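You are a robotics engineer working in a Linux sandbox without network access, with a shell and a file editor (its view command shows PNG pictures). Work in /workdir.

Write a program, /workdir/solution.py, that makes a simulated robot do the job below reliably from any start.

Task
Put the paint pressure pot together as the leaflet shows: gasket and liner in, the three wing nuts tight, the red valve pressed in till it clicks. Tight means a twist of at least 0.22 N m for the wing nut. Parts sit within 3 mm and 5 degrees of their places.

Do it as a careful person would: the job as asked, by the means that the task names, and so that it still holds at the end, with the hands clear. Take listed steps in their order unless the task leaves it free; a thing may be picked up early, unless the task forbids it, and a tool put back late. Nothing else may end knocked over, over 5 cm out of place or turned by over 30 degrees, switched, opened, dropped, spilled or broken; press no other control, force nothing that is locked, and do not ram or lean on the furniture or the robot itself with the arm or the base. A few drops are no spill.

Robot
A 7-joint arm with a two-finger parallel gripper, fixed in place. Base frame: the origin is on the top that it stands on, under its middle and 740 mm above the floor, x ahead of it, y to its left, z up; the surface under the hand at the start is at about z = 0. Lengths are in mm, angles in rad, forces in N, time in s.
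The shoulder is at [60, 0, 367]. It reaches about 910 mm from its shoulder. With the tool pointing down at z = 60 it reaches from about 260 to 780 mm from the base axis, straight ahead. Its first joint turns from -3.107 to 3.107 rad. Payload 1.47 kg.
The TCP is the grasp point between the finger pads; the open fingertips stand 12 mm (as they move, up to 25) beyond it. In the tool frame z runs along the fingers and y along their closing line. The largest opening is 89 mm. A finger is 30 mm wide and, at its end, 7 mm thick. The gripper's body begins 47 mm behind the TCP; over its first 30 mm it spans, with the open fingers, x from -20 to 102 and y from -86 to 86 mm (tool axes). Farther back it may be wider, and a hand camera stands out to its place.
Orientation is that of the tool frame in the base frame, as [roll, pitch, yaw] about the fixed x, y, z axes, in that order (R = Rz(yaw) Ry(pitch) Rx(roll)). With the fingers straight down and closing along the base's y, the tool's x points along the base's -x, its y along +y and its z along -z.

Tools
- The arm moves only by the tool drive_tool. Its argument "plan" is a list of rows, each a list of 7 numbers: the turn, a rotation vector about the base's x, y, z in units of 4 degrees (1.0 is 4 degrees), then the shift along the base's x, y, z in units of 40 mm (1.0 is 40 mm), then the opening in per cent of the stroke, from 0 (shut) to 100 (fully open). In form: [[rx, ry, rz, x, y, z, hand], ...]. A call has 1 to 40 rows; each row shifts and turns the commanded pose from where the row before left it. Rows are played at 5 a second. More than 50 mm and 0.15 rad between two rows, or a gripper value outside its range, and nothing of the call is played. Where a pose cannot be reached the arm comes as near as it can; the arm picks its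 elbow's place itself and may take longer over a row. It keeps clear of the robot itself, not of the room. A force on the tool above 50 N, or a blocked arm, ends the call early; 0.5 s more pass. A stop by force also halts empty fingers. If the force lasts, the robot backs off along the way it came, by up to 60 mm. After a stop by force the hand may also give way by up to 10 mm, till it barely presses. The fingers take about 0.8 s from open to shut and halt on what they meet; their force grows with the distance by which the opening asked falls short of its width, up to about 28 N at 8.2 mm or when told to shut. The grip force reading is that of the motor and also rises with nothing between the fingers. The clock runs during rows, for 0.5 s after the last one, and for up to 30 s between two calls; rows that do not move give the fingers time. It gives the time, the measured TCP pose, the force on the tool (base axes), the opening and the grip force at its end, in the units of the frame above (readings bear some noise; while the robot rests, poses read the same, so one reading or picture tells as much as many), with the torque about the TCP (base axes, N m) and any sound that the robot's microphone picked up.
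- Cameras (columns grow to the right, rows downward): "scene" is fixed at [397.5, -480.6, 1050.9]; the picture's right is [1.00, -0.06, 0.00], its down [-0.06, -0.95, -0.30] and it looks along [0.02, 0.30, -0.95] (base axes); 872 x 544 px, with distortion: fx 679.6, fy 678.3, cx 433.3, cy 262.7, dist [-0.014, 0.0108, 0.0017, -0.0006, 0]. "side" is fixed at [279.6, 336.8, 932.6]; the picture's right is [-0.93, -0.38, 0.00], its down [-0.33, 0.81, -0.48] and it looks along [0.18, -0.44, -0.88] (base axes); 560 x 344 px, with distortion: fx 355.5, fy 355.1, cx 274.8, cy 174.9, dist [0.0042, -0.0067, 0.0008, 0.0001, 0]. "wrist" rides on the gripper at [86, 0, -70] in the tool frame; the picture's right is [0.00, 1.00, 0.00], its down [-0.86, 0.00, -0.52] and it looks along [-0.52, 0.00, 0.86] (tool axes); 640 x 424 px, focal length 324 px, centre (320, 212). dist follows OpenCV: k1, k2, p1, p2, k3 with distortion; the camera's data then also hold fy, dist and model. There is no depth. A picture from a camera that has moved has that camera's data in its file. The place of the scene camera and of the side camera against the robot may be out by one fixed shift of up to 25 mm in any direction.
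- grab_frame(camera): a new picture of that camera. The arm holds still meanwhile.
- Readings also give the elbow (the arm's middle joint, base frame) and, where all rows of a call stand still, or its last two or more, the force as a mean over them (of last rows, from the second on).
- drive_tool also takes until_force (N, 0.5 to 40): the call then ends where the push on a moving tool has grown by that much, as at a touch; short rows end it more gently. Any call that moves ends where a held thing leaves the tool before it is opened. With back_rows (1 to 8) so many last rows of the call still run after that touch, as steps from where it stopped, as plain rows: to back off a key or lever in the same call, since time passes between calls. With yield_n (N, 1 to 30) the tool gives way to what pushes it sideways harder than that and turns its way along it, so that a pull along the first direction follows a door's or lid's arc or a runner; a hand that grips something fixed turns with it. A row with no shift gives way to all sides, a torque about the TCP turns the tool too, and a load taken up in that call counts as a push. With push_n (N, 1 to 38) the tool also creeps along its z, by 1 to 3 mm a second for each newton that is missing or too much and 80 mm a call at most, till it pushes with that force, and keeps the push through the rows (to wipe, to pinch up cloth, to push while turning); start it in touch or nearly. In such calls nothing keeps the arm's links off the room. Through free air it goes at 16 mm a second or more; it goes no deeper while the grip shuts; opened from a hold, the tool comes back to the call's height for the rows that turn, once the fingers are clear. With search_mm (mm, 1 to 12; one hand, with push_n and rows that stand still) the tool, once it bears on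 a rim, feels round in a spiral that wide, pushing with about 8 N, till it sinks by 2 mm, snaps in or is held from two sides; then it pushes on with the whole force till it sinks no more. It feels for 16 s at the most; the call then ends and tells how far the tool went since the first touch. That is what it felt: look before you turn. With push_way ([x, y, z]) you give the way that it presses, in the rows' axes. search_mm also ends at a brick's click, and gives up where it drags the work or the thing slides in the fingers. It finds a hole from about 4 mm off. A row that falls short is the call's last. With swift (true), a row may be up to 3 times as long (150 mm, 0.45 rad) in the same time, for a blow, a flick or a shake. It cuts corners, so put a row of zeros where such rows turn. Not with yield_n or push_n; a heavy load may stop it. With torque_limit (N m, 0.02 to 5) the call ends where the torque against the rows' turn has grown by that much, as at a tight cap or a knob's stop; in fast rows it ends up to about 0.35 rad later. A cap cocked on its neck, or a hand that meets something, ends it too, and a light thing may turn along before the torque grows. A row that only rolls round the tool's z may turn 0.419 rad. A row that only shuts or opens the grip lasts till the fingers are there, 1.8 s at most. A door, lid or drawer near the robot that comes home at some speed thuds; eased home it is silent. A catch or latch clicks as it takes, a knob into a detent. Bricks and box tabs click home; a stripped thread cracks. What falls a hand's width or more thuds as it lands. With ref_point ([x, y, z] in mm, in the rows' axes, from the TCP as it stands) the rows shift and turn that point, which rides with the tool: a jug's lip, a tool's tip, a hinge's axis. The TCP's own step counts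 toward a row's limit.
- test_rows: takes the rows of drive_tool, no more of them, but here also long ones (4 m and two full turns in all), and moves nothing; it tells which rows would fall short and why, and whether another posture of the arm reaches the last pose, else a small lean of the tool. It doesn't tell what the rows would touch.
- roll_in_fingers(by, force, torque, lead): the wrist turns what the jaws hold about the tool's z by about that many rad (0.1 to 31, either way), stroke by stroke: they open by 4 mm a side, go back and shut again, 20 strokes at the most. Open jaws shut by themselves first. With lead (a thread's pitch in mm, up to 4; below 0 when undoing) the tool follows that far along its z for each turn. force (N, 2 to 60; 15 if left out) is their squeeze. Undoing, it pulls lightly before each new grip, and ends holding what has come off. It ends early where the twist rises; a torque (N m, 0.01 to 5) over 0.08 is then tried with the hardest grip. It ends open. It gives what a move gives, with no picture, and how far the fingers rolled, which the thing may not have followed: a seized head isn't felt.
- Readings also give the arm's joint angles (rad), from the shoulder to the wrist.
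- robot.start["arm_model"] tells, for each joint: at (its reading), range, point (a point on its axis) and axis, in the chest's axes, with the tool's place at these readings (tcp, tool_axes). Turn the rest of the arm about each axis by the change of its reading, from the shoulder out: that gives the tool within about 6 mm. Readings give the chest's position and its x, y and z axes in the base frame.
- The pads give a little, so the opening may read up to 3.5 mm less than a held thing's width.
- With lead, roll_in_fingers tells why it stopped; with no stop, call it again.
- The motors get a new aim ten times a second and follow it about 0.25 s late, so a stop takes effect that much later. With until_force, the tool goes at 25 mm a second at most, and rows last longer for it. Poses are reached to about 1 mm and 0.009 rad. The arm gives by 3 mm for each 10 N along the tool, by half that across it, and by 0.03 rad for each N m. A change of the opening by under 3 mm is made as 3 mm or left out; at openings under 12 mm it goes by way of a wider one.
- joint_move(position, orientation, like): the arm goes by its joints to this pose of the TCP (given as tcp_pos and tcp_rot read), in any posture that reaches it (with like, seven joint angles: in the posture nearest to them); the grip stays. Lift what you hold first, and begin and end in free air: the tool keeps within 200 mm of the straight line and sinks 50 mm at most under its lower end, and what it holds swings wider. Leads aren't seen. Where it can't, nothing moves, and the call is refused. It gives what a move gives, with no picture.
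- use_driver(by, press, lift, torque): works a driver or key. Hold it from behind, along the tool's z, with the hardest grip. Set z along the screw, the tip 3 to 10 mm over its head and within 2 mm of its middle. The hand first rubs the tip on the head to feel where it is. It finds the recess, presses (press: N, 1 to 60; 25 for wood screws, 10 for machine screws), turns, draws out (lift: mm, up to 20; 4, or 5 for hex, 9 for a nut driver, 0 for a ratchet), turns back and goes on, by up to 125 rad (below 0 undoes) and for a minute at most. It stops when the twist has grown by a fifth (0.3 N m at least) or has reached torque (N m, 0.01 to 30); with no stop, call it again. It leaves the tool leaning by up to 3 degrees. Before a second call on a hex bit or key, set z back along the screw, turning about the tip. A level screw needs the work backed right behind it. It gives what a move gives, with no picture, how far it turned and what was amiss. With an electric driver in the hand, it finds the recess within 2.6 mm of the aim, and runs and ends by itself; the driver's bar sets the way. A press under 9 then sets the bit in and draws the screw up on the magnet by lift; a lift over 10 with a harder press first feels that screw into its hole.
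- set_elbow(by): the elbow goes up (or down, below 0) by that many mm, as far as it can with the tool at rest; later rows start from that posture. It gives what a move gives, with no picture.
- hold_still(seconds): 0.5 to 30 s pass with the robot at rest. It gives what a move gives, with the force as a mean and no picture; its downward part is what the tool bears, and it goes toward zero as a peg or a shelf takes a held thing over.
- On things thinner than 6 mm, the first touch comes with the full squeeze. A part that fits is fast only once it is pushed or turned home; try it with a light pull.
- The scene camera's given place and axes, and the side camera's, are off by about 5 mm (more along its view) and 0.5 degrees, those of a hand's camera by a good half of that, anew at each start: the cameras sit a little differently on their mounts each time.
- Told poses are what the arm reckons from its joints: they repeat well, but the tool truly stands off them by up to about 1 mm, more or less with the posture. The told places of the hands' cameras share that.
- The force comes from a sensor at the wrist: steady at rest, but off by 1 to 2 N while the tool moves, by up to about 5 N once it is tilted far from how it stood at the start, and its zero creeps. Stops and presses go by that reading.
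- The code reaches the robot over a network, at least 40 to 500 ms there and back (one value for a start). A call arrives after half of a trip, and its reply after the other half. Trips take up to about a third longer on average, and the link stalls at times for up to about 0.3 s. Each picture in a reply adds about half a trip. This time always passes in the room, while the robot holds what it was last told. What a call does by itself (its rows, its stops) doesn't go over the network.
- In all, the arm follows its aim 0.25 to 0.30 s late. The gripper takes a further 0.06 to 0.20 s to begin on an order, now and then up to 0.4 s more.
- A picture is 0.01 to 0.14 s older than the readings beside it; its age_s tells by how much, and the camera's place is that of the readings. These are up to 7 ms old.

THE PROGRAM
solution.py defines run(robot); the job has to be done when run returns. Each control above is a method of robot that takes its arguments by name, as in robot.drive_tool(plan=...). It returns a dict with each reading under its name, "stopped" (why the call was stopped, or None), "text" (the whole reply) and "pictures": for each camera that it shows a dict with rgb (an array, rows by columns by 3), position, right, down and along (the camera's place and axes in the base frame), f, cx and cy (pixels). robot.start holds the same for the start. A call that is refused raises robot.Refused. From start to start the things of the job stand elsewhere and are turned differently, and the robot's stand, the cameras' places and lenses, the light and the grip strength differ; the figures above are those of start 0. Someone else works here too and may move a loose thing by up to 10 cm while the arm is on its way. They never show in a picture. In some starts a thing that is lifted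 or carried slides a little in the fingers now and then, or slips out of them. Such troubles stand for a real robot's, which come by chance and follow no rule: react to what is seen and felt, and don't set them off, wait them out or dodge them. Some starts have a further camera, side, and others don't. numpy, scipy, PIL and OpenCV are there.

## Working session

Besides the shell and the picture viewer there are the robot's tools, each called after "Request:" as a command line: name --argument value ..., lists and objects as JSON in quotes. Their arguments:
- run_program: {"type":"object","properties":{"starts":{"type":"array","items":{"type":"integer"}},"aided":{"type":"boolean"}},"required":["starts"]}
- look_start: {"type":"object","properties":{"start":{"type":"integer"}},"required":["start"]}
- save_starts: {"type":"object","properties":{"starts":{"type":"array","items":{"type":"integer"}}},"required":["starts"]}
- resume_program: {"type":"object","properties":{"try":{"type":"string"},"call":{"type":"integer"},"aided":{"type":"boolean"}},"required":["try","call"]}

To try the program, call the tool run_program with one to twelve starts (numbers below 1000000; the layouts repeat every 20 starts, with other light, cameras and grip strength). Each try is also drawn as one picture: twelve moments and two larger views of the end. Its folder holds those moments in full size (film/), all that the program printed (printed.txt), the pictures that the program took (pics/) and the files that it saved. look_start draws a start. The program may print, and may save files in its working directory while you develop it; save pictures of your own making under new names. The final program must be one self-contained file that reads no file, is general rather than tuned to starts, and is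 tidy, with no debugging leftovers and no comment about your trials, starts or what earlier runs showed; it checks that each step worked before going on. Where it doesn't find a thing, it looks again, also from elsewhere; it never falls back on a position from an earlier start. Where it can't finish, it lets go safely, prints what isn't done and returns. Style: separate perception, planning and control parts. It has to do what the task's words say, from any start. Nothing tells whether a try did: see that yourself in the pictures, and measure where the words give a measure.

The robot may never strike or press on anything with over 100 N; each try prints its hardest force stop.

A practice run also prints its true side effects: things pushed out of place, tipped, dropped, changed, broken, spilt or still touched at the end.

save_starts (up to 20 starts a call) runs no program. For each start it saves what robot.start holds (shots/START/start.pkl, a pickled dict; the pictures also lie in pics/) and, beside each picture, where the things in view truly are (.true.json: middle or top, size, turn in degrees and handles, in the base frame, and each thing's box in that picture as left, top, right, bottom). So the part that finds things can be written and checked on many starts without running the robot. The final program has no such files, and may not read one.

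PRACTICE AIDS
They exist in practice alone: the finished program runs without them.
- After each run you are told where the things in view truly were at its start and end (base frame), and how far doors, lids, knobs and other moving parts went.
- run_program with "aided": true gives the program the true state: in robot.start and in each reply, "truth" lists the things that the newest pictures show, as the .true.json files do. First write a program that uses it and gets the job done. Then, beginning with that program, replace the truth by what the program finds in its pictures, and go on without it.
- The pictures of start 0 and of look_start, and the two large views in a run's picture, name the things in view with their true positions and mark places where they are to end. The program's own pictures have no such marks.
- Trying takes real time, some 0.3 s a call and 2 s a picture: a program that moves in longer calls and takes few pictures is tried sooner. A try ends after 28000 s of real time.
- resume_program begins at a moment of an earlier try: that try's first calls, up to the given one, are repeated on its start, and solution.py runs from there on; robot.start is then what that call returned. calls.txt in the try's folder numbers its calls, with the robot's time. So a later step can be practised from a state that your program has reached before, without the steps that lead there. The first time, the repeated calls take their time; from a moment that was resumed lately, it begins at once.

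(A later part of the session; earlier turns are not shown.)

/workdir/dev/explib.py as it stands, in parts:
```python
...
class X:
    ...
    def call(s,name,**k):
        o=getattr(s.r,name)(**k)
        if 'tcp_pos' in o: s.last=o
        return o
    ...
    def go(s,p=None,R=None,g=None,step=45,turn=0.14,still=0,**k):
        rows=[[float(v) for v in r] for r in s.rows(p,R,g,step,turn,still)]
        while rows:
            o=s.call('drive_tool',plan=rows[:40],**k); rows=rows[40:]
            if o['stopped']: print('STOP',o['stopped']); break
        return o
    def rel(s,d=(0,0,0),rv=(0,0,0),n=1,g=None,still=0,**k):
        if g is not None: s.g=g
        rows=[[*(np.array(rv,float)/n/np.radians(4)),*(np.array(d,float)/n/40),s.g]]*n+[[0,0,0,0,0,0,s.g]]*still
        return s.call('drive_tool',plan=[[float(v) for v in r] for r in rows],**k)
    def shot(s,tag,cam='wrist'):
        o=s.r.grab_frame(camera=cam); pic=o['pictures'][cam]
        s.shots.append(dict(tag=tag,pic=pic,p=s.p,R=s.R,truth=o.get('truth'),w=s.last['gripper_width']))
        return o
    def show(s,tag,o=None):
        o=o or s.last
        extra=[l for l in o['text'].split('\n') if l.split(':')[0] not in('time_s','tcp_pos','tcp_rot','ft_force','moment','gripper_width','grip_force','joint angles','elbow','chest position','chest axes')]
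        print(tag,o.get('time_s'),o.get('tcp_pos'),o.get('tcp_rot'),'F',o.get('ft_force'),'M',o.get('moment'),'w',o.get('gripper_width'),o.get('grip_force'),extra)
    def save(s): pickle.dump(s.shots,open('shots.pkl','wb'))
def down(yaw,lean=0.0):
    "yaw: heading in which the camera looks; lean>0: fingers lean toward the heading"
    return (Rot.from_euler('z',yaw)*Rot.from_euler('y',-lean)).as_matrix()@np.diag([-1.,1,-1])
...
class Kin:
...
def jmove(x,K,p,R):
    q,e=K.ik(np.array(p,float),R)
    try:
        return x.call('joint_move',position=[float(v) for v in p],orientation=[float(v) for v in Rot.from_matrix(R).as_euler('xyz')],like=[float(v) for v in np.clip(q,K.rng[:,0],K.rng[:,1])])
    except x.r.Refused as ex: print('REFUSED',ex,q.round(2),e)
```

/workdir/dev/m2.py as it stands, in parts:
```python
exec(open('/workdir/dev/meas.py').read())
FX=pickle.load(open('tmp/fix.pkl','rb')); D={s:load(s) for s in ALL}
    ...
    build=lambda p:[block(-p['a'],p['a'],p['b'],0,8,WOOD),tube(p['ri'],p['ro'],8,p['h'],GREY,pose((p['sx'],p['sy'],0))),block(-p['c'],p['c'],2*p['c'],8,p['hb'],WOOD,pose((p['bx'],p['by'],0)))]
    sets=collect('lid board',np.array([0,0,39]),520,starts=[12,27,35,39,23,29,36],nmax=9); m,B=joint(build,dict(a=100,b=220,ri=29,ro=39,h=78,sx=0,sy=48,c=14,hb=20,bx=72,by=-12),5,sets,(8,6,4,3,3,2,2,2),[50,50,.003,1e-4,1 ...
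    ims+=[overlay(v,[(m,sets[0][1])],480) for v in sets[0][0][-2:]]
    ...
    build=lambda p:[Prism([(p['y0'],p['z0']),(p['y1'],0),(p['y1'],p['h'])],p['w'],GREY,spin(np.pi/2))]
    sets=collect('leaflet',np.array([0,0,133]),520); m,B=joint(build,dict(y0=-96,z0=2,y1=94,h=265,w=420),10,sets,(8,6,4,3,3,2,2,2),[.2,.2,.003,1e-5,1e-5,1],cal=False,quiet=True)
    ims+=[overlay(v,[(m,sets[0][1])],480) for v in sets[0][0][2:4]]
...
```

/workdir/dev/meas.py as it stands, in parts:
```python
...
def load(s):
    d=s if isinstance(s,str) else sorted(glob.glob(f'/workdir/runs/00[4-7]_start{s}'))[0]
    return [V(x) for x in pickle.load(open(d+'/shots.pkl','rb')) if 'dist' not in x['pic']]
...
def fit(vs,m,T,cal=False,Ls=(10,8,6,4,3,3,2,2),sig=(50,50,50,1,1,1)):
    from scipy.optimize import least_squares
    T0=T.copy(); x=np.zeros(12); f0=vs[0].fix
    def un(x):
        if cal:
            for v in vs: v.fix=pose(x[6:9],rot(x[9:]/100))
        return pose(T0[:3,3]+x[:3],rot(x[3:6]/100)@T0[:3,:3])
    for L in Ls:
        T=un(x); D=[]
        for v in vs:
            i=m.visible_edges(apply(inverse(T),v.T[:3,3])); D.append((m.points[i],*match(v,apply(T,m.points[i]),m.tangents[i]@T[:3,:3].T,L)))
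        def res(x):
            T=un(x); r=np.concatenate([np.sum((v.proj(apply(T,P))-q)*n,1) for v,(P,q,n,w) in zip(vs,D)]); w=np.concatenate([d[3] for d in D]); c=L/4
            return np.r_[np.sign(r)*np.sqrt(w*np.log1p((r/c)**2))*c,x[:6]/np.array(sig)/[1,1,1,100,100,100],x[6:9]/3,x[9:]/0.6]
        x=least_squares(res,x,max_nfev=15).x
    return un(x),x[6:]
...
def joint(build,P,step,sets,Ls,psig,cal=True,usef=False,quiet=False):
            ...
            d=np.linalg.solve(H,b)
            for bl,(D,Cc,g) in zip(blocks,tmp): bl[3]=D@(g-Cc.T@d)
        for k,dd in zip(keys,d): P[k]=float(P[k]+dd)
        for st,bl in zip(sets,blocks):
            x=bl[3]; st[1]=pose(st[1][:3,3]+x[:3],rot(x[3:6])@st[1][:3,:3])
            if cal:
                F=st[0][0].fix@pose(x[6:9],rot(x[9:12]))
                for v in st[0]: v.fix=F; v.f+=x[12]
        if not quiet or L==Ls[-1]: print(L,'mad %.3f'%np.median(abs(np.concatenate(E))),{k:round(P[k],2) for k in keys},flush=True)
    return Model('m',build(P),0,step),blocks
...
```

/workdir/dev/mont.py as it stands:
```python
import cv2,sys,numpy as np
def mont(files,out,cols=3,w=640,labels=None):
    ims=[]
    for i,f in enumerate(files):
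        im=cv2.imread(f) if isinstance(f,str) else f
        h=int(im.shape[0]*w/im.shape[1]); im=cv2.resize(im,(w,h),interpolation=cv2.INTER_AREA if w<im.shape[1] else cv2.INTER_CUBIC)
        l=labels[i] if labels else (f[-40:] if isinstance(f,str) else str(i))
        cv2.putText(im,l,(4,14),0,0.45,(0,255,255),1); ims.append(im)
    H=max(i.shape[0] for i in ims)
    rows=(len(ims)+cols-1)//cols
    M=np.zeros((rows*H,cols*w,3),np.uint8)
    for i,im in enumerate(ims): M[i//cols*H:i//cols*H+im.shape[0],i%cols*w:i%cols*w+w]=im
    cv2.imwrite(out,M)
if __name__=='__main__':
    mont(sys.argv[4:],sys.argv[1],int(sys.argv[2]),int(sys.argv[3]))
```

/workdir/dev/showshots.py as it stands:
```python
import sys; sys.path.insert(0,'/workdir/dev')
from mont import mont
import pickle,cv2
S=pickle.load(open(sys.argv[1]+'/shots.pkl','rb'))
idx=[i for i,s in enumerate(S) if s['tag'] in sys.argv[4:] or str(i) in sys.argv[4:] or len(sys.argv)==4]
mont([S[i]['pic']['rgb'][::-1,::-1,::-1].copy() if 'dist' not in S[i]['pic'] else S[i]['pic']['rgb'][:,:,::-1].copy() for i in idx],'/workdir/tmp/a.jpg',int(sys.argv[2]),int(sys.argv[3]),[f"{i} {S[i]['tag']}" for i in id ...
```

View /workdir/tmp/a.jpg

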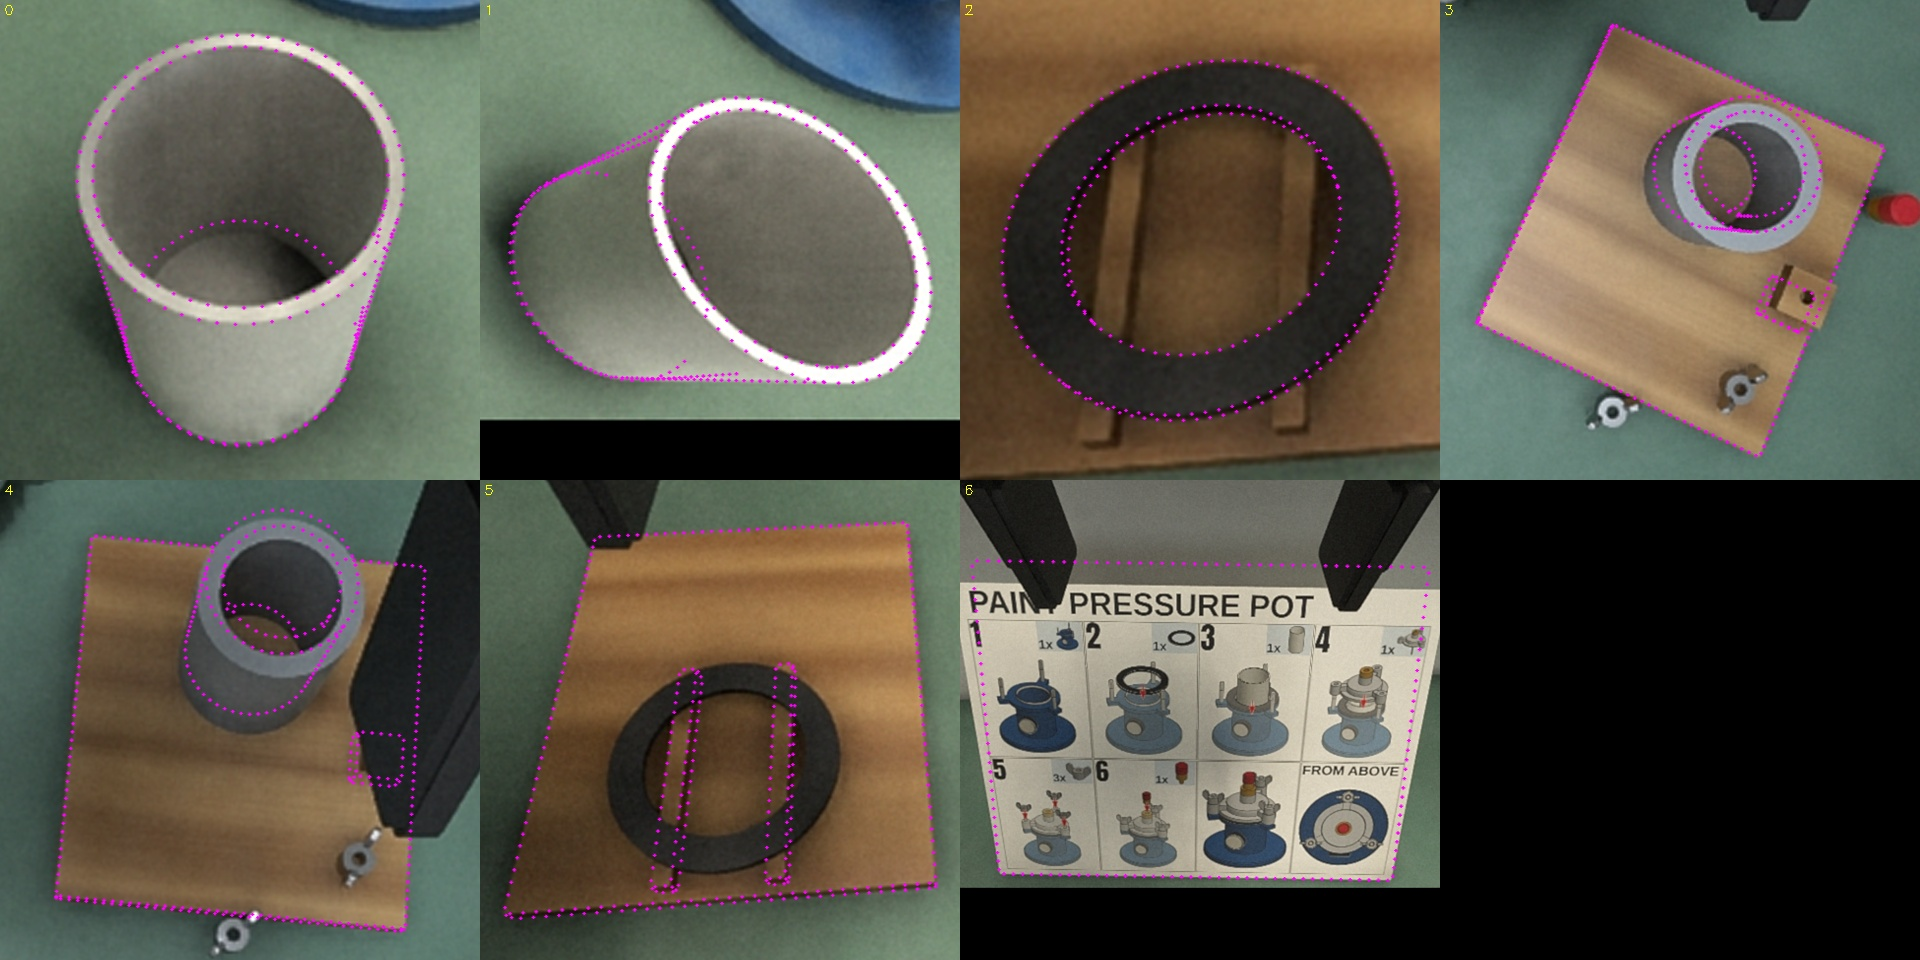

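```bash
cd /workdir; sed -i "s/sy=48,c=14,hb=20,bx=72,by=-12/sy=38,c=14,hb=20,bx=85,by=-10/; s/y0=-96,z0=2,y1=94,h=265,w=420/y0=-96,z0=3,y1=58,h=263,w=420/; s/(8,6,4,3,3,2,2,2),\[.2/(14,12,8,6,4,3,3,2),[.2/" dev/m2.py; sed -i 's/if not quiet or L==Ls\[-1\]/if not quiet or (li==len(Ls)-1)/; s/    for L in Ls:\n        m=Model/XX/' dev/meas.py; python3 - <<'E'
s=open('/workdir/dev/meas.py').read(); s=s.replace("    for L in Ls:\n        m=Model","    for li,L in enumerate(Ls):\n        m=Model"); open('/workdir/dev/meas.py','w').write(s)
E
python3 dev/m2.py boards
cat dev/explib.py > solution.py; cat >> solution.py <<'E'
def run(robot):
    x=X(robot); K=Kin(robot.start); rad=np.radians
    def exact(p,R):
        x.go(p,R,still=1)
        for i in range(3):
            e=np.array(p)-x.p; er=Rot.from_matrix(R@x.R.T).as_rotvec(); print('  err',e.round(1),er.round(3))
            if i<2: x.rel(e,er)
    def tru(n,cam='scene'):
        o=x.shot(n,cam); print('  TRUE',[(t['centre'],t['yaw'],t['tilt'],t['foot_top_z']) for t in o['truth'] if t['name'].endswith(n)])
    pot=np.array([473.95,-150.87,0])
    # gasket
    h=rad(33); u=np.array([np.cos(h),np.sin(h),0]); g=np.array([283,136,0])+41*u; R=down(h+np.pi/2)
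    jmove(x,K,g+[0,0,150],R); x.show('over'); x.go(g+[0,0,70],R,g=45,still=3); x.show('open45'); x.shot('w45'); exact(g+[0,0,36],R); x.shot('g')
    x.rel(g=0,still=2); x.show('shut'); x.shot('g'); x.rel([0,0,140],n=5,still=3); x.show('lift'); x.shot('g'); tru('gasket')
    h=rad(27); u=np.array([np.cos(h),np.sin(h),0]); R=down(h+np.pi/2); g=pot+41*u
    x.go(g+[0,0,180],R); exact(g+[0,0,125],R); x.shot('g'); tru('gasket')
    x.rel([0,0,-20],n=10,until_force=3); x.show('touch'); x.shot('g'); tru('gasket')
    x.rel(g=25,still=2); x.show('open'); x.rel([0,0,80],n=3); x.shot('g'); tru('gasket')
    # cup
    c=np.array([305,-96,0]); R=down(rad(100)); x.go(c+[0,0,190],R,g=100); exact(c+[0,0,93],R); x.shot('c'); x.rel(g=58,still=3); x.show('shut'); x.rel([0,0,150],n=5,still=3); x.show('lift'); x.shot('c'); tru('cup')
    R=down(rad(87)); x.go(pot+[0,0,245],R); exact(pot+[0,0,200],R); x.shot('c'); x.rel([0,0,-100],n=20,until_force=4); x.show('touch'); x.shot('c'); tru('cup')
    x.rel(g=78,still=2); x.show('open'); x.rel([0,0,100],n=3); x.shot('c'); tru('cup'); tru('gasket')
    # lid
    ly=rad(-32); l=np.array([713+10*np.sin(ly),-247-10*np.cos(ly),0]); R=down(ly+rad(90)); jmove(x,K,l+[0,0,200],R); x.g=55; exact(l+[0,0,127],R); x.shot('l'); x.rel(g=0,still=2); x.show('shut'); x.rel([0,0,140],n=6,still=3); x.show('lift'); x.shot('l'); tru('lid')
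    R=down(rad(-3.4+90)); x.go(pot+[0,0,270],R); exact(pot+[0,0,195],R); x.shot('l'); x.rel([0,0,-55],n=20,until_force=5); x.show('touch'); x.shot('l'); tru('lid')
    x.rel(g=55,still=2); x.rel([0,0,60],n=3); x.shot('l'); tru('lid')
    x.save()
E
```

```text
2 mad 0.310 {'a': 99.47, 'b': 218.94, 'ri': 30.63, 'ro': 41.95, 'h': 77.63, 'sx': 0.13, 'sy': 38.03, 'c': 14.93, 'hb': 21.12, 'bx': 83.15, 'by': -5.07}
2 mad 0.370 {'a': 84.42, 'b': 198.84, 'x': 21.92, 'w': 3.8, 'l': 99.49, 'y': -45.74}
2 mad 0.143 {'y0': -97.22, 'z0': 4.45, 'y1': 54.84, 'h': 264.54, 'w': 421.23}
```

Request:
run_program --starts '[0]' --aided true

```text
start 0: the program ran to its end; ended at 67 s after 68 calls; force stops 0; side effects: none; picture: runs/008_start0/film.png
truly, at the start (base frame, mm): blue pressure pot middle [475.0, -151.0, 68.0], turned -3.0 degrees; black gasket middle [283.0, 136.0, 20.0], turned -57.0 degrees; white liner cup middle [305.0, -96.0, 46.0], turned 152.0 degrees; pot lid middle [713.0, -247.0, 70.0], turned -32.0 degrees; red relief valve middle [568.0, -270.0, 20.0], turned 96.0 degrees; wing nut middle [779.0, -321.0, 20.0], turned 147.0 degrees; wing nut middle [643.0, -335.0, 20.0], turned -160.0 degrees; wing nut middle [704.0, -386.0, 20.0], turned 33.0 degrees; paint pot leaflet middle [732.0, 47.0, 133.0], turned -50.0 degrees
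truly, at the end (base frame, mm): blue pressure pot middle [475.0, -151.0, 68.0], turned -3.0 degrees; black gasket middle [475.0, -151.0, 95.0], turned -63.0 degrees; white liner cup middle [474.0, -151.0, 64.0], turned 138.0 degrees; pot lid middle [475.0, -140.0, 89.0], turned -3.0 degrees; red relief valve middle [568.0, -270.0, 20.0], turned 96.0 degrees; wing nut middle [779.0, -321.0, 20.0], turned 147.0 degrees; wing nut middle [643.0, -335.0, 20.0], turned -160.0 degrees; wing nut middle [704.0, -386.0, 20.0], turned 33.0 degrees; lid board middle [688.0, -288.0, 39.0], turned -32.0 degrees; paint pot leaflet middle [732.0, 47.0, 133.0], turned -50.0 degrees; gasket board middle [321.0, 161.0, 9.0], turned -57.0 degrees

shut 29.7 [305.5, -96.0, 93.6] [3.138, -0.005, -1.398] F [0.0, 0.3, 0.2] M [-0.04, 0.01, 0.0] w 56.5 13.6 ['mean force: [0.05, 0.27, 0.23]', "joints allow a turn about the tool's z of: [1.92, -4.189]"]
lift 31.9 [305.3, -95.7, 243.5] [3.138, -0.005, -1.398] F [-0.1, 0.3, -0.4] M [-0.04, -0.01, 0.0] w 56.5 13.2 ['mean force: [-0.41, 0.33, -0.22]', "joints allow a turn about the tool's z of: [2.967, -5.061]"]
  TRUE [([305.0, -96.0, 196.0], 152.0, 0, [150.0, 241.0])]
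  err [ 0.1  0.1 -0.8] [ 0.001 -0.001  0.007]
  err [-0.8  0.1  0.5] [-0.007 -0.001 -0.003]
  err [ 0.2 -0.2 -0.4] [ 0.002  0.    -0.002]
touch 40.8 [473.7, -150.7, 118.8] [3.141, -0.001, -1.62] F [-0.3, 0.1, 0.7] M [0.03, -0.02, 0.0] w 56.5 14.1 ["joints allow a turn about the tool's z of: [2.443, -5.061]", "stopped in row 18: the force on the tool changed by as much as was asked; the commanded pose now lies on the row's line, as far along as the tool got"]
  TRUE [([474.0, -151.0, 71.0], 139.0, 0, [25.0, 117.0])]
open 42.5 [473.7, -150.7, 118.7] [3.141, -0.001, -1.62] F [0.0, 0.0, -0.2] M [0.0, 0.01, 0.0] w 69.2 0.1 ['mean force: [0.0, -0.03, 0.05]', "joints allow a turn about the tool's z of: [2.443, -5.061]"]
  TRUE [([474.0, -151.0, 64.0], 138.0, 0, [18.0, 109.0])]
  TRUE [([475.0, -151.0, 95.0], -63.0, 0, [92.0, 97.0])]
  err [ 0.1 -0.4 -0.1] [-0.003 -0.005  0.002]
  err [ 0.  -0.3 -0.3] [-0.004 -0.002  0.002]
  err [-0.5  0.5 -0.5] [ 0.005  0.005 -0.   ]
shut 51.5 [707.8, -256.2, 127.5] [-3.135, -0.002, -2.129] F [0.2, 0.0, 0.0] M [-0.02, 0.06, 0.01] w 26.0 28.1 ['mean force: [-0.22, 0.06, -0.04]', "joints allow a turn about the tool's z of: [1.396, -5.061]"]
lift 53.9 [707.6, -255.7, 266.7] [-3.135, -0.004, -2.129] F [0.0, -0.1, -3.0] M [0.01, 0.0, 0.0] w 26.0 28.2 ['mean force: [-0.2, 0.14, -2.35]', "joints allow a turn about the tool's z of: [1.396, -5.061]"]
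  TRUE [([713.0, -247.0, 209.0], -32.0, 0, [151.0, 267.0])]
  err [0.8 0.2 0.5] [ 0.002  0.001 -0.   ]
  err [-0.7  0.2 -0.1] [ 0.002  0.001 -0.   ]
  err [ 0.6  0.2 -0.7] [ 0.002  0.001 -0.   ]
touch 63.6 [474.3, -151.2, 146.8] [3.138, 0.005, -1.632] F [1.0, -0.4, -2.4] M [-0.03, -0.08, -0.05] w 26.0 27.6 ["joints allow a turn about the tool's z of: [1.92, -5.061]", "stopped in row 19: the force on the tool changed by as much as was asked; the commanded pose now lies on the row's line, as far along as the tool got"]
  TRUE [([474.0, -140.0, 89.0], -3.0, 0, [31.0, 148.0])]
  TRUE [([475.0, -140.0, 89.0], -3.0, 0, [31.0, 147.0])]
```

```bash
cd /workdir; sed 's/"joints allow[^"]*"//' $(ls -d runs/*start0 | tail -1)/printed.txt | head -48; python3 dev/showshots.py $(ls -d runs/*start0 | tail -1) 4 480 g c l
```

```text
over 3.4 [317.4, 157.8, 149.8] [-3.142, -0.002, -0.993] F [-0.1, 0.2, -0.1] M [-0.02, -0.01, 0.0] w 88.8 0.0 []
open45 5.0 [317.2, 158.5, 70.4] [-3.14, 0.005, -0.993] F [-0.1, -0.1, -0.3] M [0.02, -0.01, 0.0] w 40.0 0.0 ['mean force: [0.25, 0.25, -0.45]', ]
  err [-0.3 -0.4  0.4] [ 0.004 -0.002 -0.002]
  err [-0.2 -0.4  0.3] [ 0.004 -0.002  0.009]
  err [-0.1  0.5 -0.6] [-0.006  0.009 -0.002]
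shut 9.8 [317.4, 157.7, 36.5] [-3.133, 0.0, -0.993] F [0.0, 0.0, -0.2] M [0.0, -0.01, 0.01] w 16.8 28.3 ['mean force: [-0.02, 0.09, -0.2]', ]
lift 12.2 [316.7, 157.2, 176.6] [-3.131, 0.0, -0.993] F [0.0, -0.1, -0.5] M [0.02, -0.01, 0.0] w 16.8 27.6 ['mean force: [-0.46, -0.23, -0.26]', ]
  TRUE [([284.0, 136.0, 159.0], -57.0, 0, [157.0, 162.0])]
  err [ 0.5 -0.5 -0.5] [-0.006  0.001 -0.002]
  err [-0.6 -0.5 -0.2] [ 0.003  0.001 -0.002]
  err [1.  0.8 0.1] [ 0.002  0.    -0.002]
  TRUE [([475.0, -151.0, 108.0], -63.0, 1, [105.0, 111.0])]
touch 19.4 [510.0, -132.8, 121.3] [3.14, -0.002, -1.098] F [-0.2, 0.0, 0.2] M [0.02, 0.02, 0.0] w 16.8 27.8 [, "stopped in row 4: the force on the tool changed by as much as was asked; the commanded pose now lies on the row's line, as far along as the tool got"]
  TRUE [([475.0, -151.0, 105.0], -63.0, 1, [101.0, 108.0])]
open 21.1 [509.9, -132.8, 121.2] [3.14, -0.002, -1.098] F [0.1, 0.0, -0.2] M [0.0, 0.02, 0.0] w 22.8 0.0 ['mean force: [0.08, 0.07, -0.12]', ]
  TRUE [([475.0, -151.0, 95.0], -63.0, 0, [92.0, 97.0])]
  err [ 0.1 -0.1  0. ] [-0.003 -0.002  0.002]
  err [-0.1 -0.1 -0.1] [-0.003 -0.002  0.002]
  err [-0.2 -0.1 -0.1] [ 0.006 -0.003  0.002]
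shut 29.7 [305.5, -96.0, 93.6] [3.138, -0.005, -1.398] F [0.0, 0.3, 0.2] M [-0.04, 0.01, 0.0] w 56.5 13.6 ['mean force: [0.05, 0.27, 0.23]', ]
lift 31.9 [305.3, -95.7, 243.5] [3.138, -0.005, -1.398] F [-0.1, 0.3, -0.4] M [-0.04, -0.01, 0.0] w 56.5 13.2 ['mean force: [-0.41, 0.33, -0.22]', ]
  TRUE [([305.0, -96.0, 196.0], 152.0, 0, [150.0, 241.0])]
  err [ 0.1  0.1 -0.8] [ 0.001 -0.001  0.007]
  err [-0.8  0.1  0.5] [-0.007 -0.001 -0.003]
  err [ 0.2 -0.2 -0.4] [ 0.002  0.    -0.002]
touch 40.8 [473.7, -150.7, 118.8] [3.141, -0.001, -1.62] F [-0.3, 0.1, 0.7] M [0.03, -0.02, 0.0] w 56.5 14.1 [, "stopped in row 18: the force on the tool changed by as much as was asked; the commanded pose now lies on the row's line, as far along as the tool got"]
  TRUE [([474.0, -151.0, 71.0], 139.0, 0, [25.0, 117.0])]
open 42.5 [473.7, -150.7, 118.7] [3.141, -0.001, -1.62] F [0.0, 0.0, -0.2] M [0.0, 0.01, 0.0] w 69.2 0.1 ['mean force: [0.0, -0.03, 0.05]', ]
  TRUE [([474.0, -151.0, 64.0], 138.0, 0, [18.0, 109.0])]
  TRUE [([475.0, -151.0, 95.0], -63.0, 0, [92.0, 97.0])]
  err [ 0.1 -0.4 -0.1] [-0.003 -0.005  0.002]
  err [ 0.  -0.3 -0.3] [-0.004 -0.002  0.002]
  err [-0.5  0.5 -0.5] [ 0.005  0.005 -0.   ]
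shut 51.5 [707.8, -256.2, 127.5] [-3.135, -0.002, -2.129] F [0.2, 0.0, 0.0] M [-0.02, 0.06, 0.01] w 26.0 28.1 ['mean force: [-0.22, 0.06, -0.04]', ]
lift 53.9 [707.6, -255.7, 266.7] [-3.135, -0.004, -2.129] F [0.0, -0.1, -3.0] M [0.01, 0.0, 0.0] w 26.0 28.2 ['mean force: [-0.2, 0.14, -2.35]', ]
  TRUE [([713.0, -247.0, 209.0], -32.0, 0, [151.0, 267.0])]
  err [0.8 0.2 0.5] [ 0.002  0.001 -0.   ]
  err [-0.7  0.2 -0.1] [ 0.002  0.001 -0.   ]
  err [ 0.6  0.2 -0.7] [ 0.002  0.001 -0.   ]
touch 63.6 [474.3, -151.2, 146.8] [3.138, 0.005, -1.632] F [1.0, -0.4, -2.4] M [-0.03, -0.08, -0.05] w 26.0 27.6 [, "stopped in row 19: the force on the tool changed by as much as was asked; the commanded pose now lies on the row's line, as far along as the tool got"]
  TRUE [([474.0, -140.0, 89.0], -3.0, 0, [31.0, 148.0])]
  TRUE [([475.0, -140.0, 89.0], -3.0, 0, [31.0, 147.0])]
```

View /workdir/tmp/a.jpg

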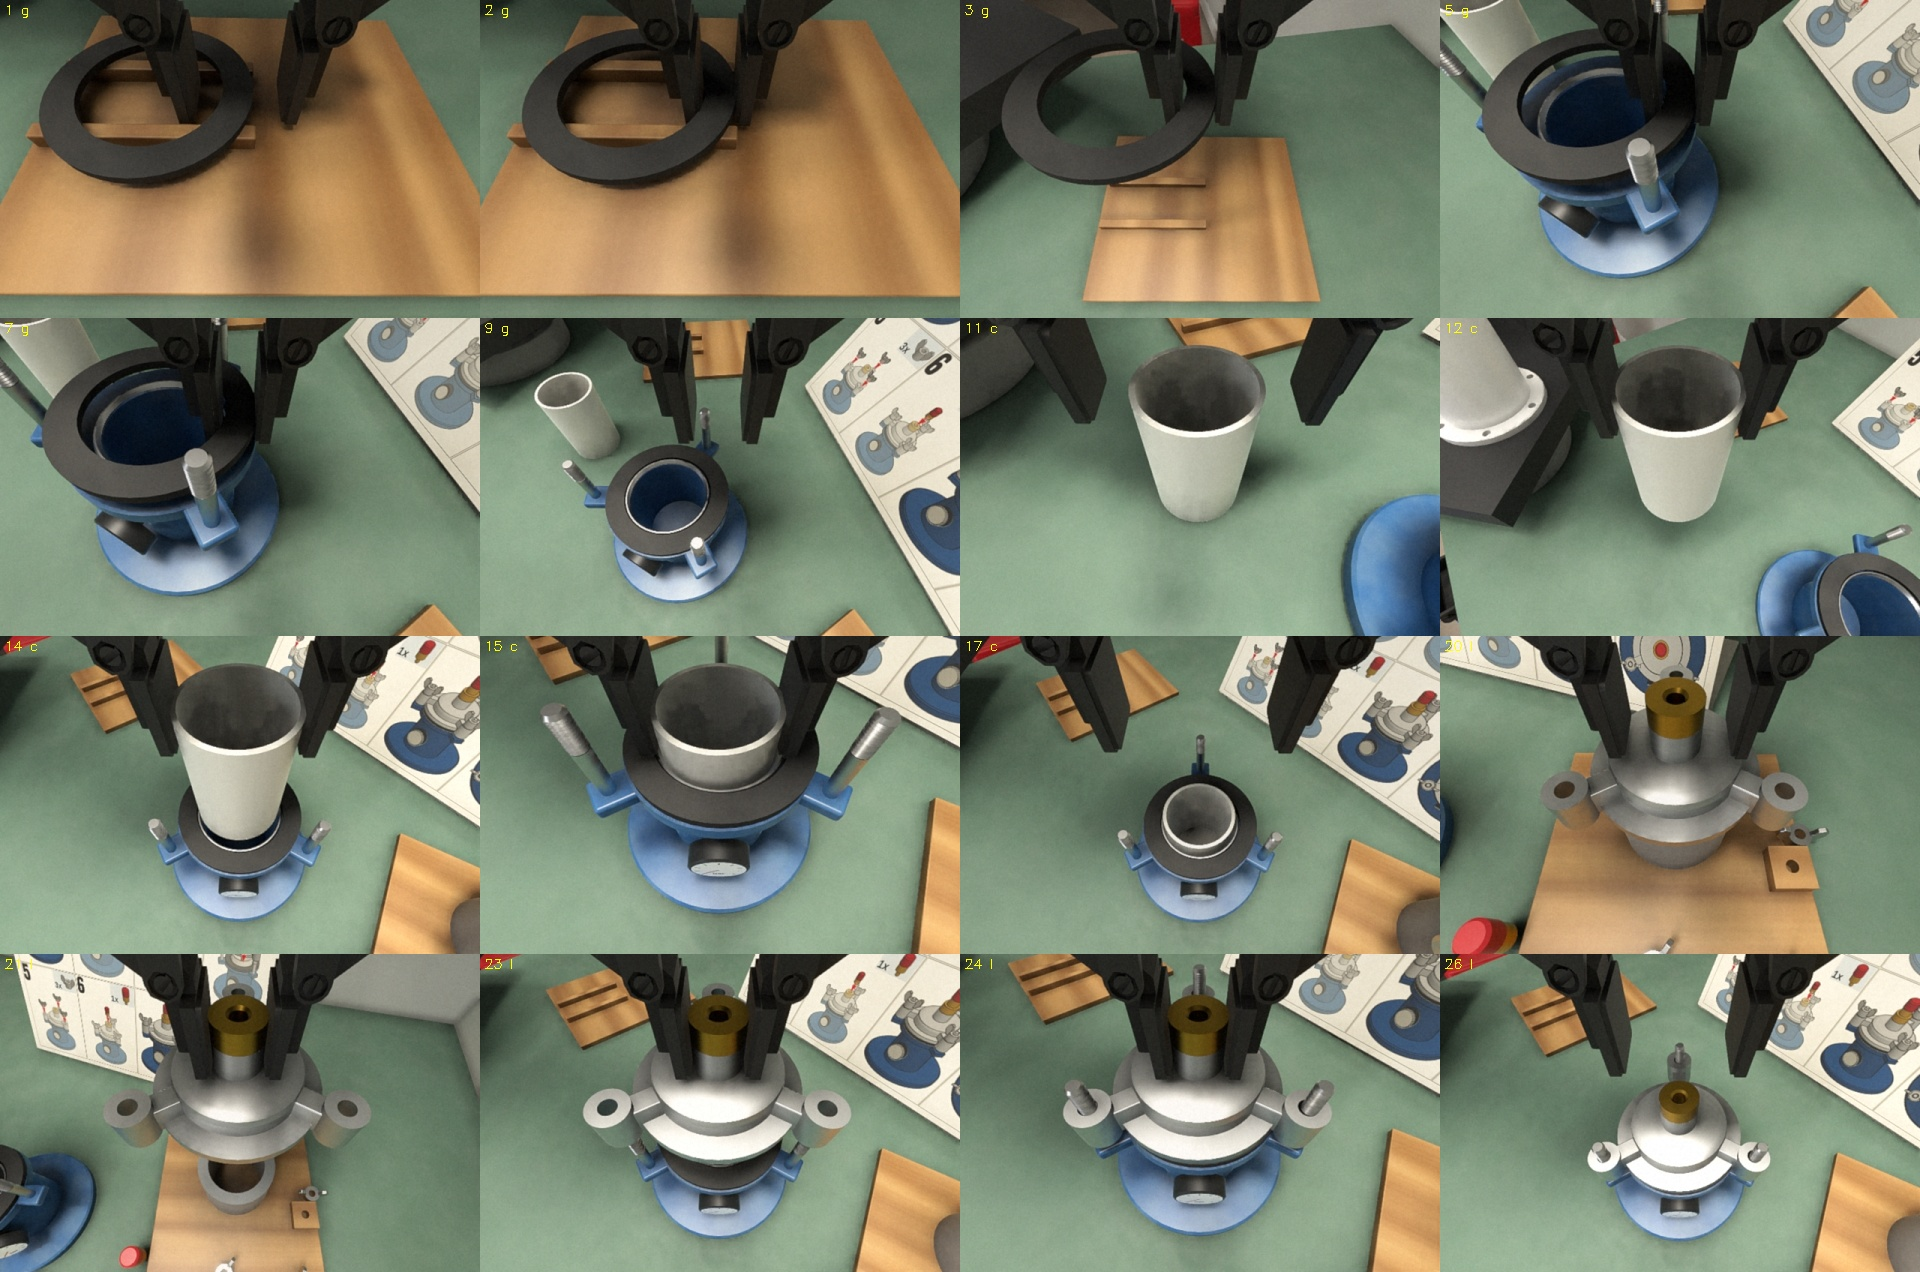

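```bash
cd /workdir; sed -i "s/'chest position','chest axes')\]/'chest position','chest axes') and not l.startswith('joints allow')]/" dev/explib.py; tail -2 runs/008_start0/calls.txt; cat dev/explib.py > solution.py; cat >> solution.py <<'E'
def run(robot):
    x=X(robot); K=Kin(pickle.load(open('/workdir/shots/0/start.pkl','rb'))); rad=np.radians; x.g=55
    def tru(n,cam='wrist'):
        o=x.shot(n,cam); print('  TRUE',[(t['centre'],t['yaw'],t['tilt'],t['foot_top_z']) for t in o['truth'] if t['name'].endswith(n) and t['centre'][2]>50])
    pot=np.array([473.95,-150.87,0]); st=pot+58*np.array([np.cos(rad(-33.4)),np.sin(rad(-33.4)),0])
    n=np.array([642.5,-335,0]); R=down(rad(20)); x.go(x.p+[0,0,20]); jmove(x,K,n+[0,0,200],R); x.go(n+[0,0,35],R,g=40); x.rel(g=0,still=2); x.show('shut'); x.rel([0,0,160],n=6); tru('nut')
    jmove(x,K,st+[0,0,190],down(rad(-40))); x.show('over'); print(x.last['joint angles']); x.rel([0,0,-22],n=2); x.show('over'); print(st); tru('nut')
    x.rel([0,0,-20],n=10,until_force=3); x.show('touch'); tru('nut')
    x.rel(n=3,push_n=8,search_mm=3); x.show('search'); tru('nut')
    for i in range(5):
        x.rel(rv=[0,0,-1.0],n=8,push_n=5,torque_limit=0.2); x.show('turn')
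    tru('nut')
    x.save()
E
```

```text
67 66.9 s grab_frame
68 67.0 s grab_frame
```

Request:
resume_program --try "008_start0" --call 68 --aided true

```text
start 0: the program ran to its end; ended at 115 s after 19 calls; force stops 0; side effects: pot nut is still touched; picture: runs/009_start0/film.png
truly, at the start (base frame, mm): blue pressure pot middle [475.0, -151.0, 68.0], turned -3.0 degrees; black gasket middle [283.0, 136.0, 20.0], turned -57.0 degrees; white liner cup middle [305.0, -96.0, 46.0], turned 152.0 degrees; pot lid middle [713.0, -247.0, 70.0], turned -32.0 degrees; red relief valve middle [568.0, -270.0, 20.0], turned 96.0 degrees; wing nut middle [779.0, -321.0, 20.0], turned 147.0 degrees; wing nut middle [643.0, -335.0, 20.0], turned -160.0 degrees; wing nut middle [704.0, -386.0, 20.0], turned 33.0 degrees; paint pot leaflet middle [732.0, 47.0, 133.0], turned -50.0 degrees
truly, at the end (base frame, mm): blue pressure pot middle [474.0, -152.0, 68.0], turned -4.0 degrees; black gasket middle [474.0, -151.0, 95.0], turned -63.0 degrees; white liner cup middle [473.0, -151.0, 64.0], turned 138.0 degrees; pot lid middle [474.0, -141.0, 89.0], turned -4.0 degrees; red relief valve middle [568.0, -270.0, 20.0], turned 96.0 degrees; wing nut middle [779.0, -321.0, 20.0], turned 147.0 degrees; wing nut middle [522.0, -184.0, 137.0], turned -145.0 degrees; wing nut middle [704.0, -386.0, 20.0], turned 33.0 degrees; lid board middle [688.0, -288.0, 39.0], turned -32.0 degrees; paint pot leaflet middle [732.0, 47.0, 133.0], turned -50.0 degrees; gasket board middle [321.0, 161.0, 9.0], turned -57.0 degrees
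shut 74.6 [643.2, -335.0, 36.3] [-3.138, 0.003, -2.787] F [0.4, -0.2, 0.7] M [0.04, -0.04, -0.01] w 18.0 28.0 ['mean force: [-0.1, -0.16, -0.34]']
  TRUE [([642.0, -336.0, 179.0], -160.0, 0, [167.0, 190.0])]
over 83.2 [522.7, -183.4, 190.6] [3.138, -0.002, 2.44] F [-0.1, -0.2, -0.7] M [0.04, -0.01, 0.0] w 18.0 28.6 []
[-0.393, 0.278, 0.014, 2.112, 0.0, 0.752, -2.819]
over 84.2 [522.1, -183.0, 168.1] [3.138, -0.002, 2.438] F [-0.3, -0.3, -0.4] M [0.05, -0.04, 0.0] w 18.0 28.0 []
[ 522.37117607 -182.79788292    0.        ]
  TRUE [([522.0, -183.0, 152.0], 139.0, 0, [140.0, 163.0])]
touch 86.6 [523.4, -183.2, 154.6] [3.136, 0.002, 2.438] F [2.7, -1.0, -2.7] M [-0.03, -0.13, 0.0] w 18.0 28.4 ["stopped in row 8: the force on the tool changed by as much as was asked; the commanded pose now lies on the row's line, as far along as the tool got"]
  TRUE [([523.0, -183.0, 138.0], 140.0, 0, [126.0, 149.0])]
search 104.0 [523.0, -184.4, 153.3] [-3.138, -0.011, 2.437] F [4.2, -0.6, 6.3] M [0.03, -0.1, 0.02] w 18.0 28.2 ['mean force: [-0.28, 0.55, 7.0]', 'the tool went since the first touch: [-0.3, -1.3, -1.2]']
  TRUE [([522.0, -184.0, 138.0], 140.0, 0, [126.0, 149.0])]
turn 106.4 [521.6, -184.9, 153.0] [3.135, -0.019, 1.442] F [3.3, -1.8, 5.3] M [0.09, -0.02, 0.02] w 18.0 28.1 []
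turn 108.6 [520.5, -184.3, 152.8] [-3.142, -0.035, 0.438] F [2.1, -0.7, 5.1] M [-0.04, -0.06, 0.04] w 18.0 27.5 []
turn 110.8 [520.4, -183.0, 152.4] [-3.133, -0.03, -0.556] F [1.1, 1.3, 4.4] M [0.03, -0.06, 0.03] w 18.0 27.8 []
turn 113.0 [521.8, -181.9, 152.0] [-3.128, -0.029, -1.553] F [3.0, 2.0, 3.4] M [0.06, -0.06, 0.03] w 18.0 27.6 []
turn 115.2 [522.6, -182.6, 152.1] [-3.126, -0.016, -2.559] F [6.7, -0.4, 3.6] M [0.14, 0.0, 0.04] w 18.0 27.7 []
  TRUE [([522.0, -184.0, 137.0], -145.0, 0, [125.0, 148.0])]
```

```bash
cd /workdir; tail -12 runs/009_start0/calls.txt | tr '\n' ';'; cat dev/explib.py > solution.py; cat >> solution.py <<'E'
def run(robot):
    x=X(robot); rad=np.radians; x.g=0
    def tru(n,cam='wrist'):
        o=x.shot(n,cam); print('  TRUE',[(t['centre'],t['yaw'],t['tilt'],t['foot_top_z']) for t in o['truth'] if t['name'].endswith((n,'pot')) and t['centre'][2]>50])
    x.show('start')
    for i in range(3):
        x.call('roll_in_fingers',by=12,force=15,lead=1.25,torque=0.3); x.show('roll'); print(x.last['joint angles']); tru('nut')
    x.save()
E
```

```text
76 84.2 s drive_tool;77 84.3 s grab_frame;78 86.6 s drive_tool;79 86.7 s grab_frame;80 104.0 s drive_tool;81 104.1 s grab_frame;82 106.4 s drive_tool;83 108.6 s drive_tool;84 110.8 s drive_tool;85 113.0 s drive_tool;86 115.2 s drive_tool;87 115.3 s grab_frame;
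```

Request:
resume_program --try "009_start0" --call 87 --aided true

```text
start 0: the program ran to its end; ended at 281 s after 6 calls; force stops 0; side effects: none; picture: runs/010_start0/film.png
truly, at the start (base frame, mm): blue pressure pot middle [475.0, -151.0, 68.0], turned -3.0 degrees; black gasket middle [283.0, 136.0, 20.0], turned -57.0 degrees; white liner cup middle [305.0, -96.0, 46.0], turned 152.0 degrees; pot lid middle [713.0, -247.0, 70.0], turned -32.0 degrees; red relief valve middle [568.0, -270.0, 20.0], turned 96.0 degrees; wing nut middle [779.0, -321.0, 20.0], turned 147.0 degrees; wing nut middle [643.0, -335.0, 20.0], turned -160.0 degrees; wing nut middle [704.0, -386.0, 20.0], turned 33.0 degrees; paint pot leaflet middle [732.0, 47.0, 133.0], turned -50.0 degrees
truly, at the end (base frame, mm): blue pressure pot middle [474.0, -152.0, 68.0], turned -4.0 degrees; black gasket middle [474.0, -152.0, 95.0], turned -63.0 degrees; pot lid middle [474.0, -141.0, 89.0], turned -4.0 degrees; red relief valve middle [568.0, -270.0, 20.0], turned 96.0 degrees; wing nut middle [779.0, -321.0, 20.0], turned 147.0 degrees; wing nut middle [522.0, -184.0, 135.0], turned 70.0 degrees; wing nut middle [704.0, -386.0, 20.0], turned 33.0 degrees; lid board middle [688.0, -288.0, 39.0], turned -32.0 degrees; paint pot leaflet middle [732.0, 47.0, 133.0], turned -50.0 degrees; gasket board middle [321.0, 161.0, 9.0], turned -57.0 degrees
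start 115.3 [522.8, -182.6, 152.0] [-3.126, -0.016, -2.558] F [7.0, -0.6, 3.6] M [0.16, 0.0, 0.04] w 18.0 28.1 ['taken']
roll 183.5 [522.3, -183.8, 149.7] [-3.138, -0.031, -2.676] F [-0.3, -0.3, -0.2] M [0.05, -0.05, 0.0] w 48.0 0.0 ['mean force: [-0.24, -0.29, -0.25]', 'fingers rolled: 12.008', 'strokes: 7']
[0.288, 0.471, -0.681, 2.098, 0.407, 0.728, 2.023]
  TRUE [([474.0, -152.0, 68.0], -4.0, 0, [0.0, 136.0]), ([522.0, -184.0, 135.0], 49.0, 0, [123.0, 146.0])]
roll 231.8 [522.6, -183.0, 148.0] [3.122, -0.035, -2.114] F [0.3, -0.3, -0.4] M [0.06, 0.05, 0.0] w 26.0 0.1 ['mean force: [0.3, 0.03, -0.49]', 'fingers rolled: 12.008', 'strokes: 5']
[0.143, 0.435, -0.525, 2.098, 0.283, 0.709, 1.552]
  TRUE [([474.0, -152.0, 68.0], -4.0, 0, [0.0, 136.0]), ([522.0, -184.0, 135.0], 37.0, 0, [123.0, 146.0])]
roll 281.0 [522.7, -184.3, 146.4] [3.103, -0.026, -1.545] F [0.2, -0.1, -0.6] M [0.02, 0.04, 0.0] w 26.0 0.0 ['mean force: [0.04, -0.17, -0.67]', 'fingers rolled: 12.008', 'strokes: 6']
[0.028, 0.415, -0.405, 2.1, 0.19, 0.693, 1.049]
  TRUE [([474.0, -152.0, 68.0], -4.0, 0, [0.0, 136.0]), ([522.0, -184.0, 135.0], 70.0, 0, [124.0, 147.0])]
```

```bash
cd /workdir; cat dev/explib.py > solution.py; cat >> solution.py <<'E'
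def run(robot):
    x=X(robot); rad=np.radians; x.g=0; K=Kin(pickle.load(open('/workdir/shots/0/start.pkl','rb')))
    def tru(n,cam='wrist'):
        o=x.shot(n,cam); print('  TRUE',[(t['centre'],t['yaw'],t['foot_top_z']) for t in o['truth'] if t['name'].endswith((n,'pot')) and t['centre'][2]>50])
    def sh(t): o=x.last; print(t,o['time_s'],o['tcp_pos'],o['tcp_rot'][2],o['ft_force'],o['moment'][2],o['gripper_width'],o['grip_force'],(o['stopped'] or '')[:150],o.get('sound') or '')
    x.rel(g=55); c=np.array([522.1,-183.6,148]); R=down(rad(-145+180)); x.go(c,R)
    def close():
        x.rel(g=0)
    close()
    for i in range(14):
        o=x.rel([0,0,-0.625],[0,0,-np.pi],n=10,torque_limit=0.12); sh('turn')
        if o['stopped']: print(o['text']); break
        if i%3==0: tru('nut')
        x.rel(g=55); x.rel([0,0,0.625],[0,0,np.pi],n=8); close()
    tru('nut')
    for i in range(14):
        x.rel(rv=[0,0,-0.05],n=2,still=2); sh('tight')
        if i%3==2: tru('nut')
    x.save()
E
```

```text
(no output)
```

Request:
resume_program --try "009_start0" --call 87 --aided true

```text
start 0: the program ran to its end; ended at 160 s after 32 calls; force stops 0; side effects: pot lid is still touched; pot nut is still touched; picture: runs/011_start0/film.png
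truly, at the start (base frame, mm): blue pressure pot middle [475.0, -151.0, 68.0], turned -3.0 degrees; black gasket middle [283.0, 136.0, 20.0], turned -57.0 degrees; white liner cup middle [305.0, -96.0, 46.0], turned 152.0 degrees; pot lid middle [713.0, -247.0, 70.0], turned -32.0 degrees; red relief valve middle [568.0, -270.0, 20.0], turned 96.0 degrees; wing nut middle [779.0, -321.0, 20.0], turned 147.0 degrees; wing nut middle [643.0, -335.0, 20.0], turned -160.0 degrees; wing nut middle [704.0, -386.0, 20.0], turned 33.0 degrees; paint pot leaflet middle [732.0, 47.0, 133.0], turned -50.0 degrees
truly, at the end (base frame, mm): blue pressure pot middle [468.0, -149.0, 68.0], turned -6.0 degrees; black gasket middle [468.0, -149.0, 95.0], turned -65.0 degrees; pot lid middle [468.0, -139.0, 89.0], turned -6.0 degrees; red relief valve middle [568.0, -270.0, 20.0], turned 96.0 degrees; wing nut middle [779.0, -321.0, 20.0], turned 147.0 degrees; wing nut middle [515.0, -183.0, 135.0], turned 139.0 degrees; wing nut middle [704.0, -386.0, 20.0], turned 33.0 degrees; lid board middle [688.0, -288.0, 39.0], turned -32.0 degrees; paint pot leaflet middle [732.0, 47.0, 133.0], turned -50.0 degrees; gasket board middle [321.0, 161.0, 9.0], turned -57.0 degrees
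16.1, -185.4, 145.0] 2.011 [-2.0, -4.3, 0.7] -0.03 18.0 28.0  
  TRUE [([472.0, -154.0, 68.0], -7.0, [0.0, 136.0]), ([518.0, -189.0, 136.0], 118.0, [125.0, 148.0])]
turn 130.5 [517.1, -187.3, 144.2] 2.01 [1.6, -8.6, -0.3] 0.06 17.5 28.4  
turn 139.3 [515.8, -182.7, 143.9] 2.737 [-0.5, 0.3, 0.2] -0.04 16.8 27.6 stopped in row 9: the torque grew by the amount asked; the commanded pose is now the measured one 
time_s: 139.3
tcp_pos: [515.8, -182.7, 143.9]
tcp_rot: [3.136, -0.014, 2.737]
ft_force: [-0.5, 0.3, 0.2]
moment: [0.03, -0.07, -0.04]
gripper_width: 16.8
grip_force: 27.6
joint angles: [0.824, 1.393, -1.538, 2.032, 1.419, 1.475, 2.349]
elbow: [295.0, 175.9, 416.8]
joints allow a turn about the tool's z of: [0.698, -6.109]
chest position: [-0.1, 0.0, 367.1]
chest axes: [[1.0, 0.0, 0.0], [0.0, 1.0, 0.0], [0.0, 0.0, 1.0]]
stopped in row 9: the torque grew by the amount asked; the commanded pose is now the measured one
  TRUE [([468.0, -149.0, 68.0], -6.0, [0.0, 136.0]), ([515.0, -183.0, 135.0], 178.0, [124.0, 147.0])]
tight 140.9 [515.7, -182.8, 143.9] 2.691 [-0.3, -0.4, 0.1] 0.07 16.8 27.8  
tight 142.3 [515.7, -182.8, 143.9] 2.641 [0.0, -0.4, -0.2] 0.08 16.8 27.8  
tight 143.7 [515.7, -182.8, 143.9] 2.59 [0.1, -0.6, -0.2] 0.08 16.8 27.5  
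  TRUE [([468.0, -149.0, 68.0], -6.0, [0.0, 136.0]), ([515.0, -183.0, 135.0], 170.0, [124.0, 147.0])]
tight 145.3 [515.7, -182.8, 143.9] 2.538 [0.0, -0.2, -0.2] 0.06 16.5 27.9  
tight 146.7 [515.7, -182.8, 143.9] 2.49 [0.0, -0.6, -0.4] 0.08 16.5 27.3  
tight 148.1 [515.7, -182.8, 143.9] 2.44 [0.0, 0.1, -0.4] 0.08 16.5 27.8  
  TRUE [([468.0, -149.0, 68.0], -6.0, [0.0, 136.0]), ([515.0, -183.0, 135.0], 161.0, [124.0, 147.0])]
tight 149.7 [515.6, -182.9, 143.9] 2.391 [0.0, 0.0, -0.1] 0.09 16.5 27.7  
tight 151.1 [515.6, -182.9, 143.9] 2.344 [-0.2, 0.3, -0.4] 0.09 16.5 28.0  
tight 152.6 [515.6, -183.0, 143.9] 2.293 [-0.1, 0.0, -0.2] 0.11 16.5 27.7  
  TRUE [([468.0, -149.0, 68.0], -6.0, [0.0, 136.0]), ([515.0, -183.0, 135.0], 153.0, [124.0, 147.0])]
tight 154.1 [515.6, -183.0, 143.9] 2.243 [0.1, 0.2, -0.6] 0.1 16.5 28.2  
tight 155.5 [515.6, -183.0, 143.9] 2.192 [-0.5, -0.1, -0.1] 0.1 16.5 27.6  
tight 157.0 [515.5, -183.0, 143.9] 2.143 [-0.1, -0.3, -0.1] 0.08 16.5 28.3  
  TRUE [([468.0, -149.0, 68.0], -6.0, [0.0, 136.0]), ([515.0, -183.0, 135.0], 145.0, [124.0, 147.0])]
tight 158.5 [515.5, -183.0, 144.0] 2.093 [0.1, -0.3, -0.5] 0.07 16.5 27.7  
tight 159.9 [515.5, -183.1, 144.0] 2.038 [0.1, -0.2, -0.4] 0.09 16.5 28.2
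```

```bash
cd /workdir; head -16 runs/011_start0/printed.txt
```

```text
turn 121.3 [516.1, -185.4, 145.0] 2.011 [-2.0, -4.3, 0.7] -0.03 18.0 28.0  
  TRUE [([472.0, -154.0, 68.0], -7.0, [0.0, 136.0]), ([518.0, -189.0, 136.0], 118.0, [125.0, 148.0])]
turn 130.5 [517.1, -187.3, 144.2] 2.01 [1.6, -8.6, -0.3] 0.06 17.5 28.4  
turn 139.3 [515.8, -182.7, 143.9] 2.737 [-0.5, 0.3, 0.2] -0.04 16.8 27.6 stopped in row 9: the torque grew by the amount asked; the commanded pose is now the measured one 
time_s: 139.3
tcp_pos: [515.8, -182.7, 143.9]
tcp_rot: [3.136, -0.014, 2.737]
ft_force: [-0.5, 0.3, 0.2]
moment: [0.03, -0.07, -0.04]
gripper_width: 16.8
grip_force: 27.6
joint angles: [0.824, 1.393, -1.538, 2.032, 1.419, 1.475, 2.349]
elbow: [295.0, 175.9, 416.8]
joints allow a turn about the tool's z of: [0.698, -6.109]
chest position: [-0.1, 0.0, 367.1]
chest axes: [[1.0, 0.0, 0.0], [0.0, 1.0, 0.0], [0.0, 0.0, 1.0]]
```

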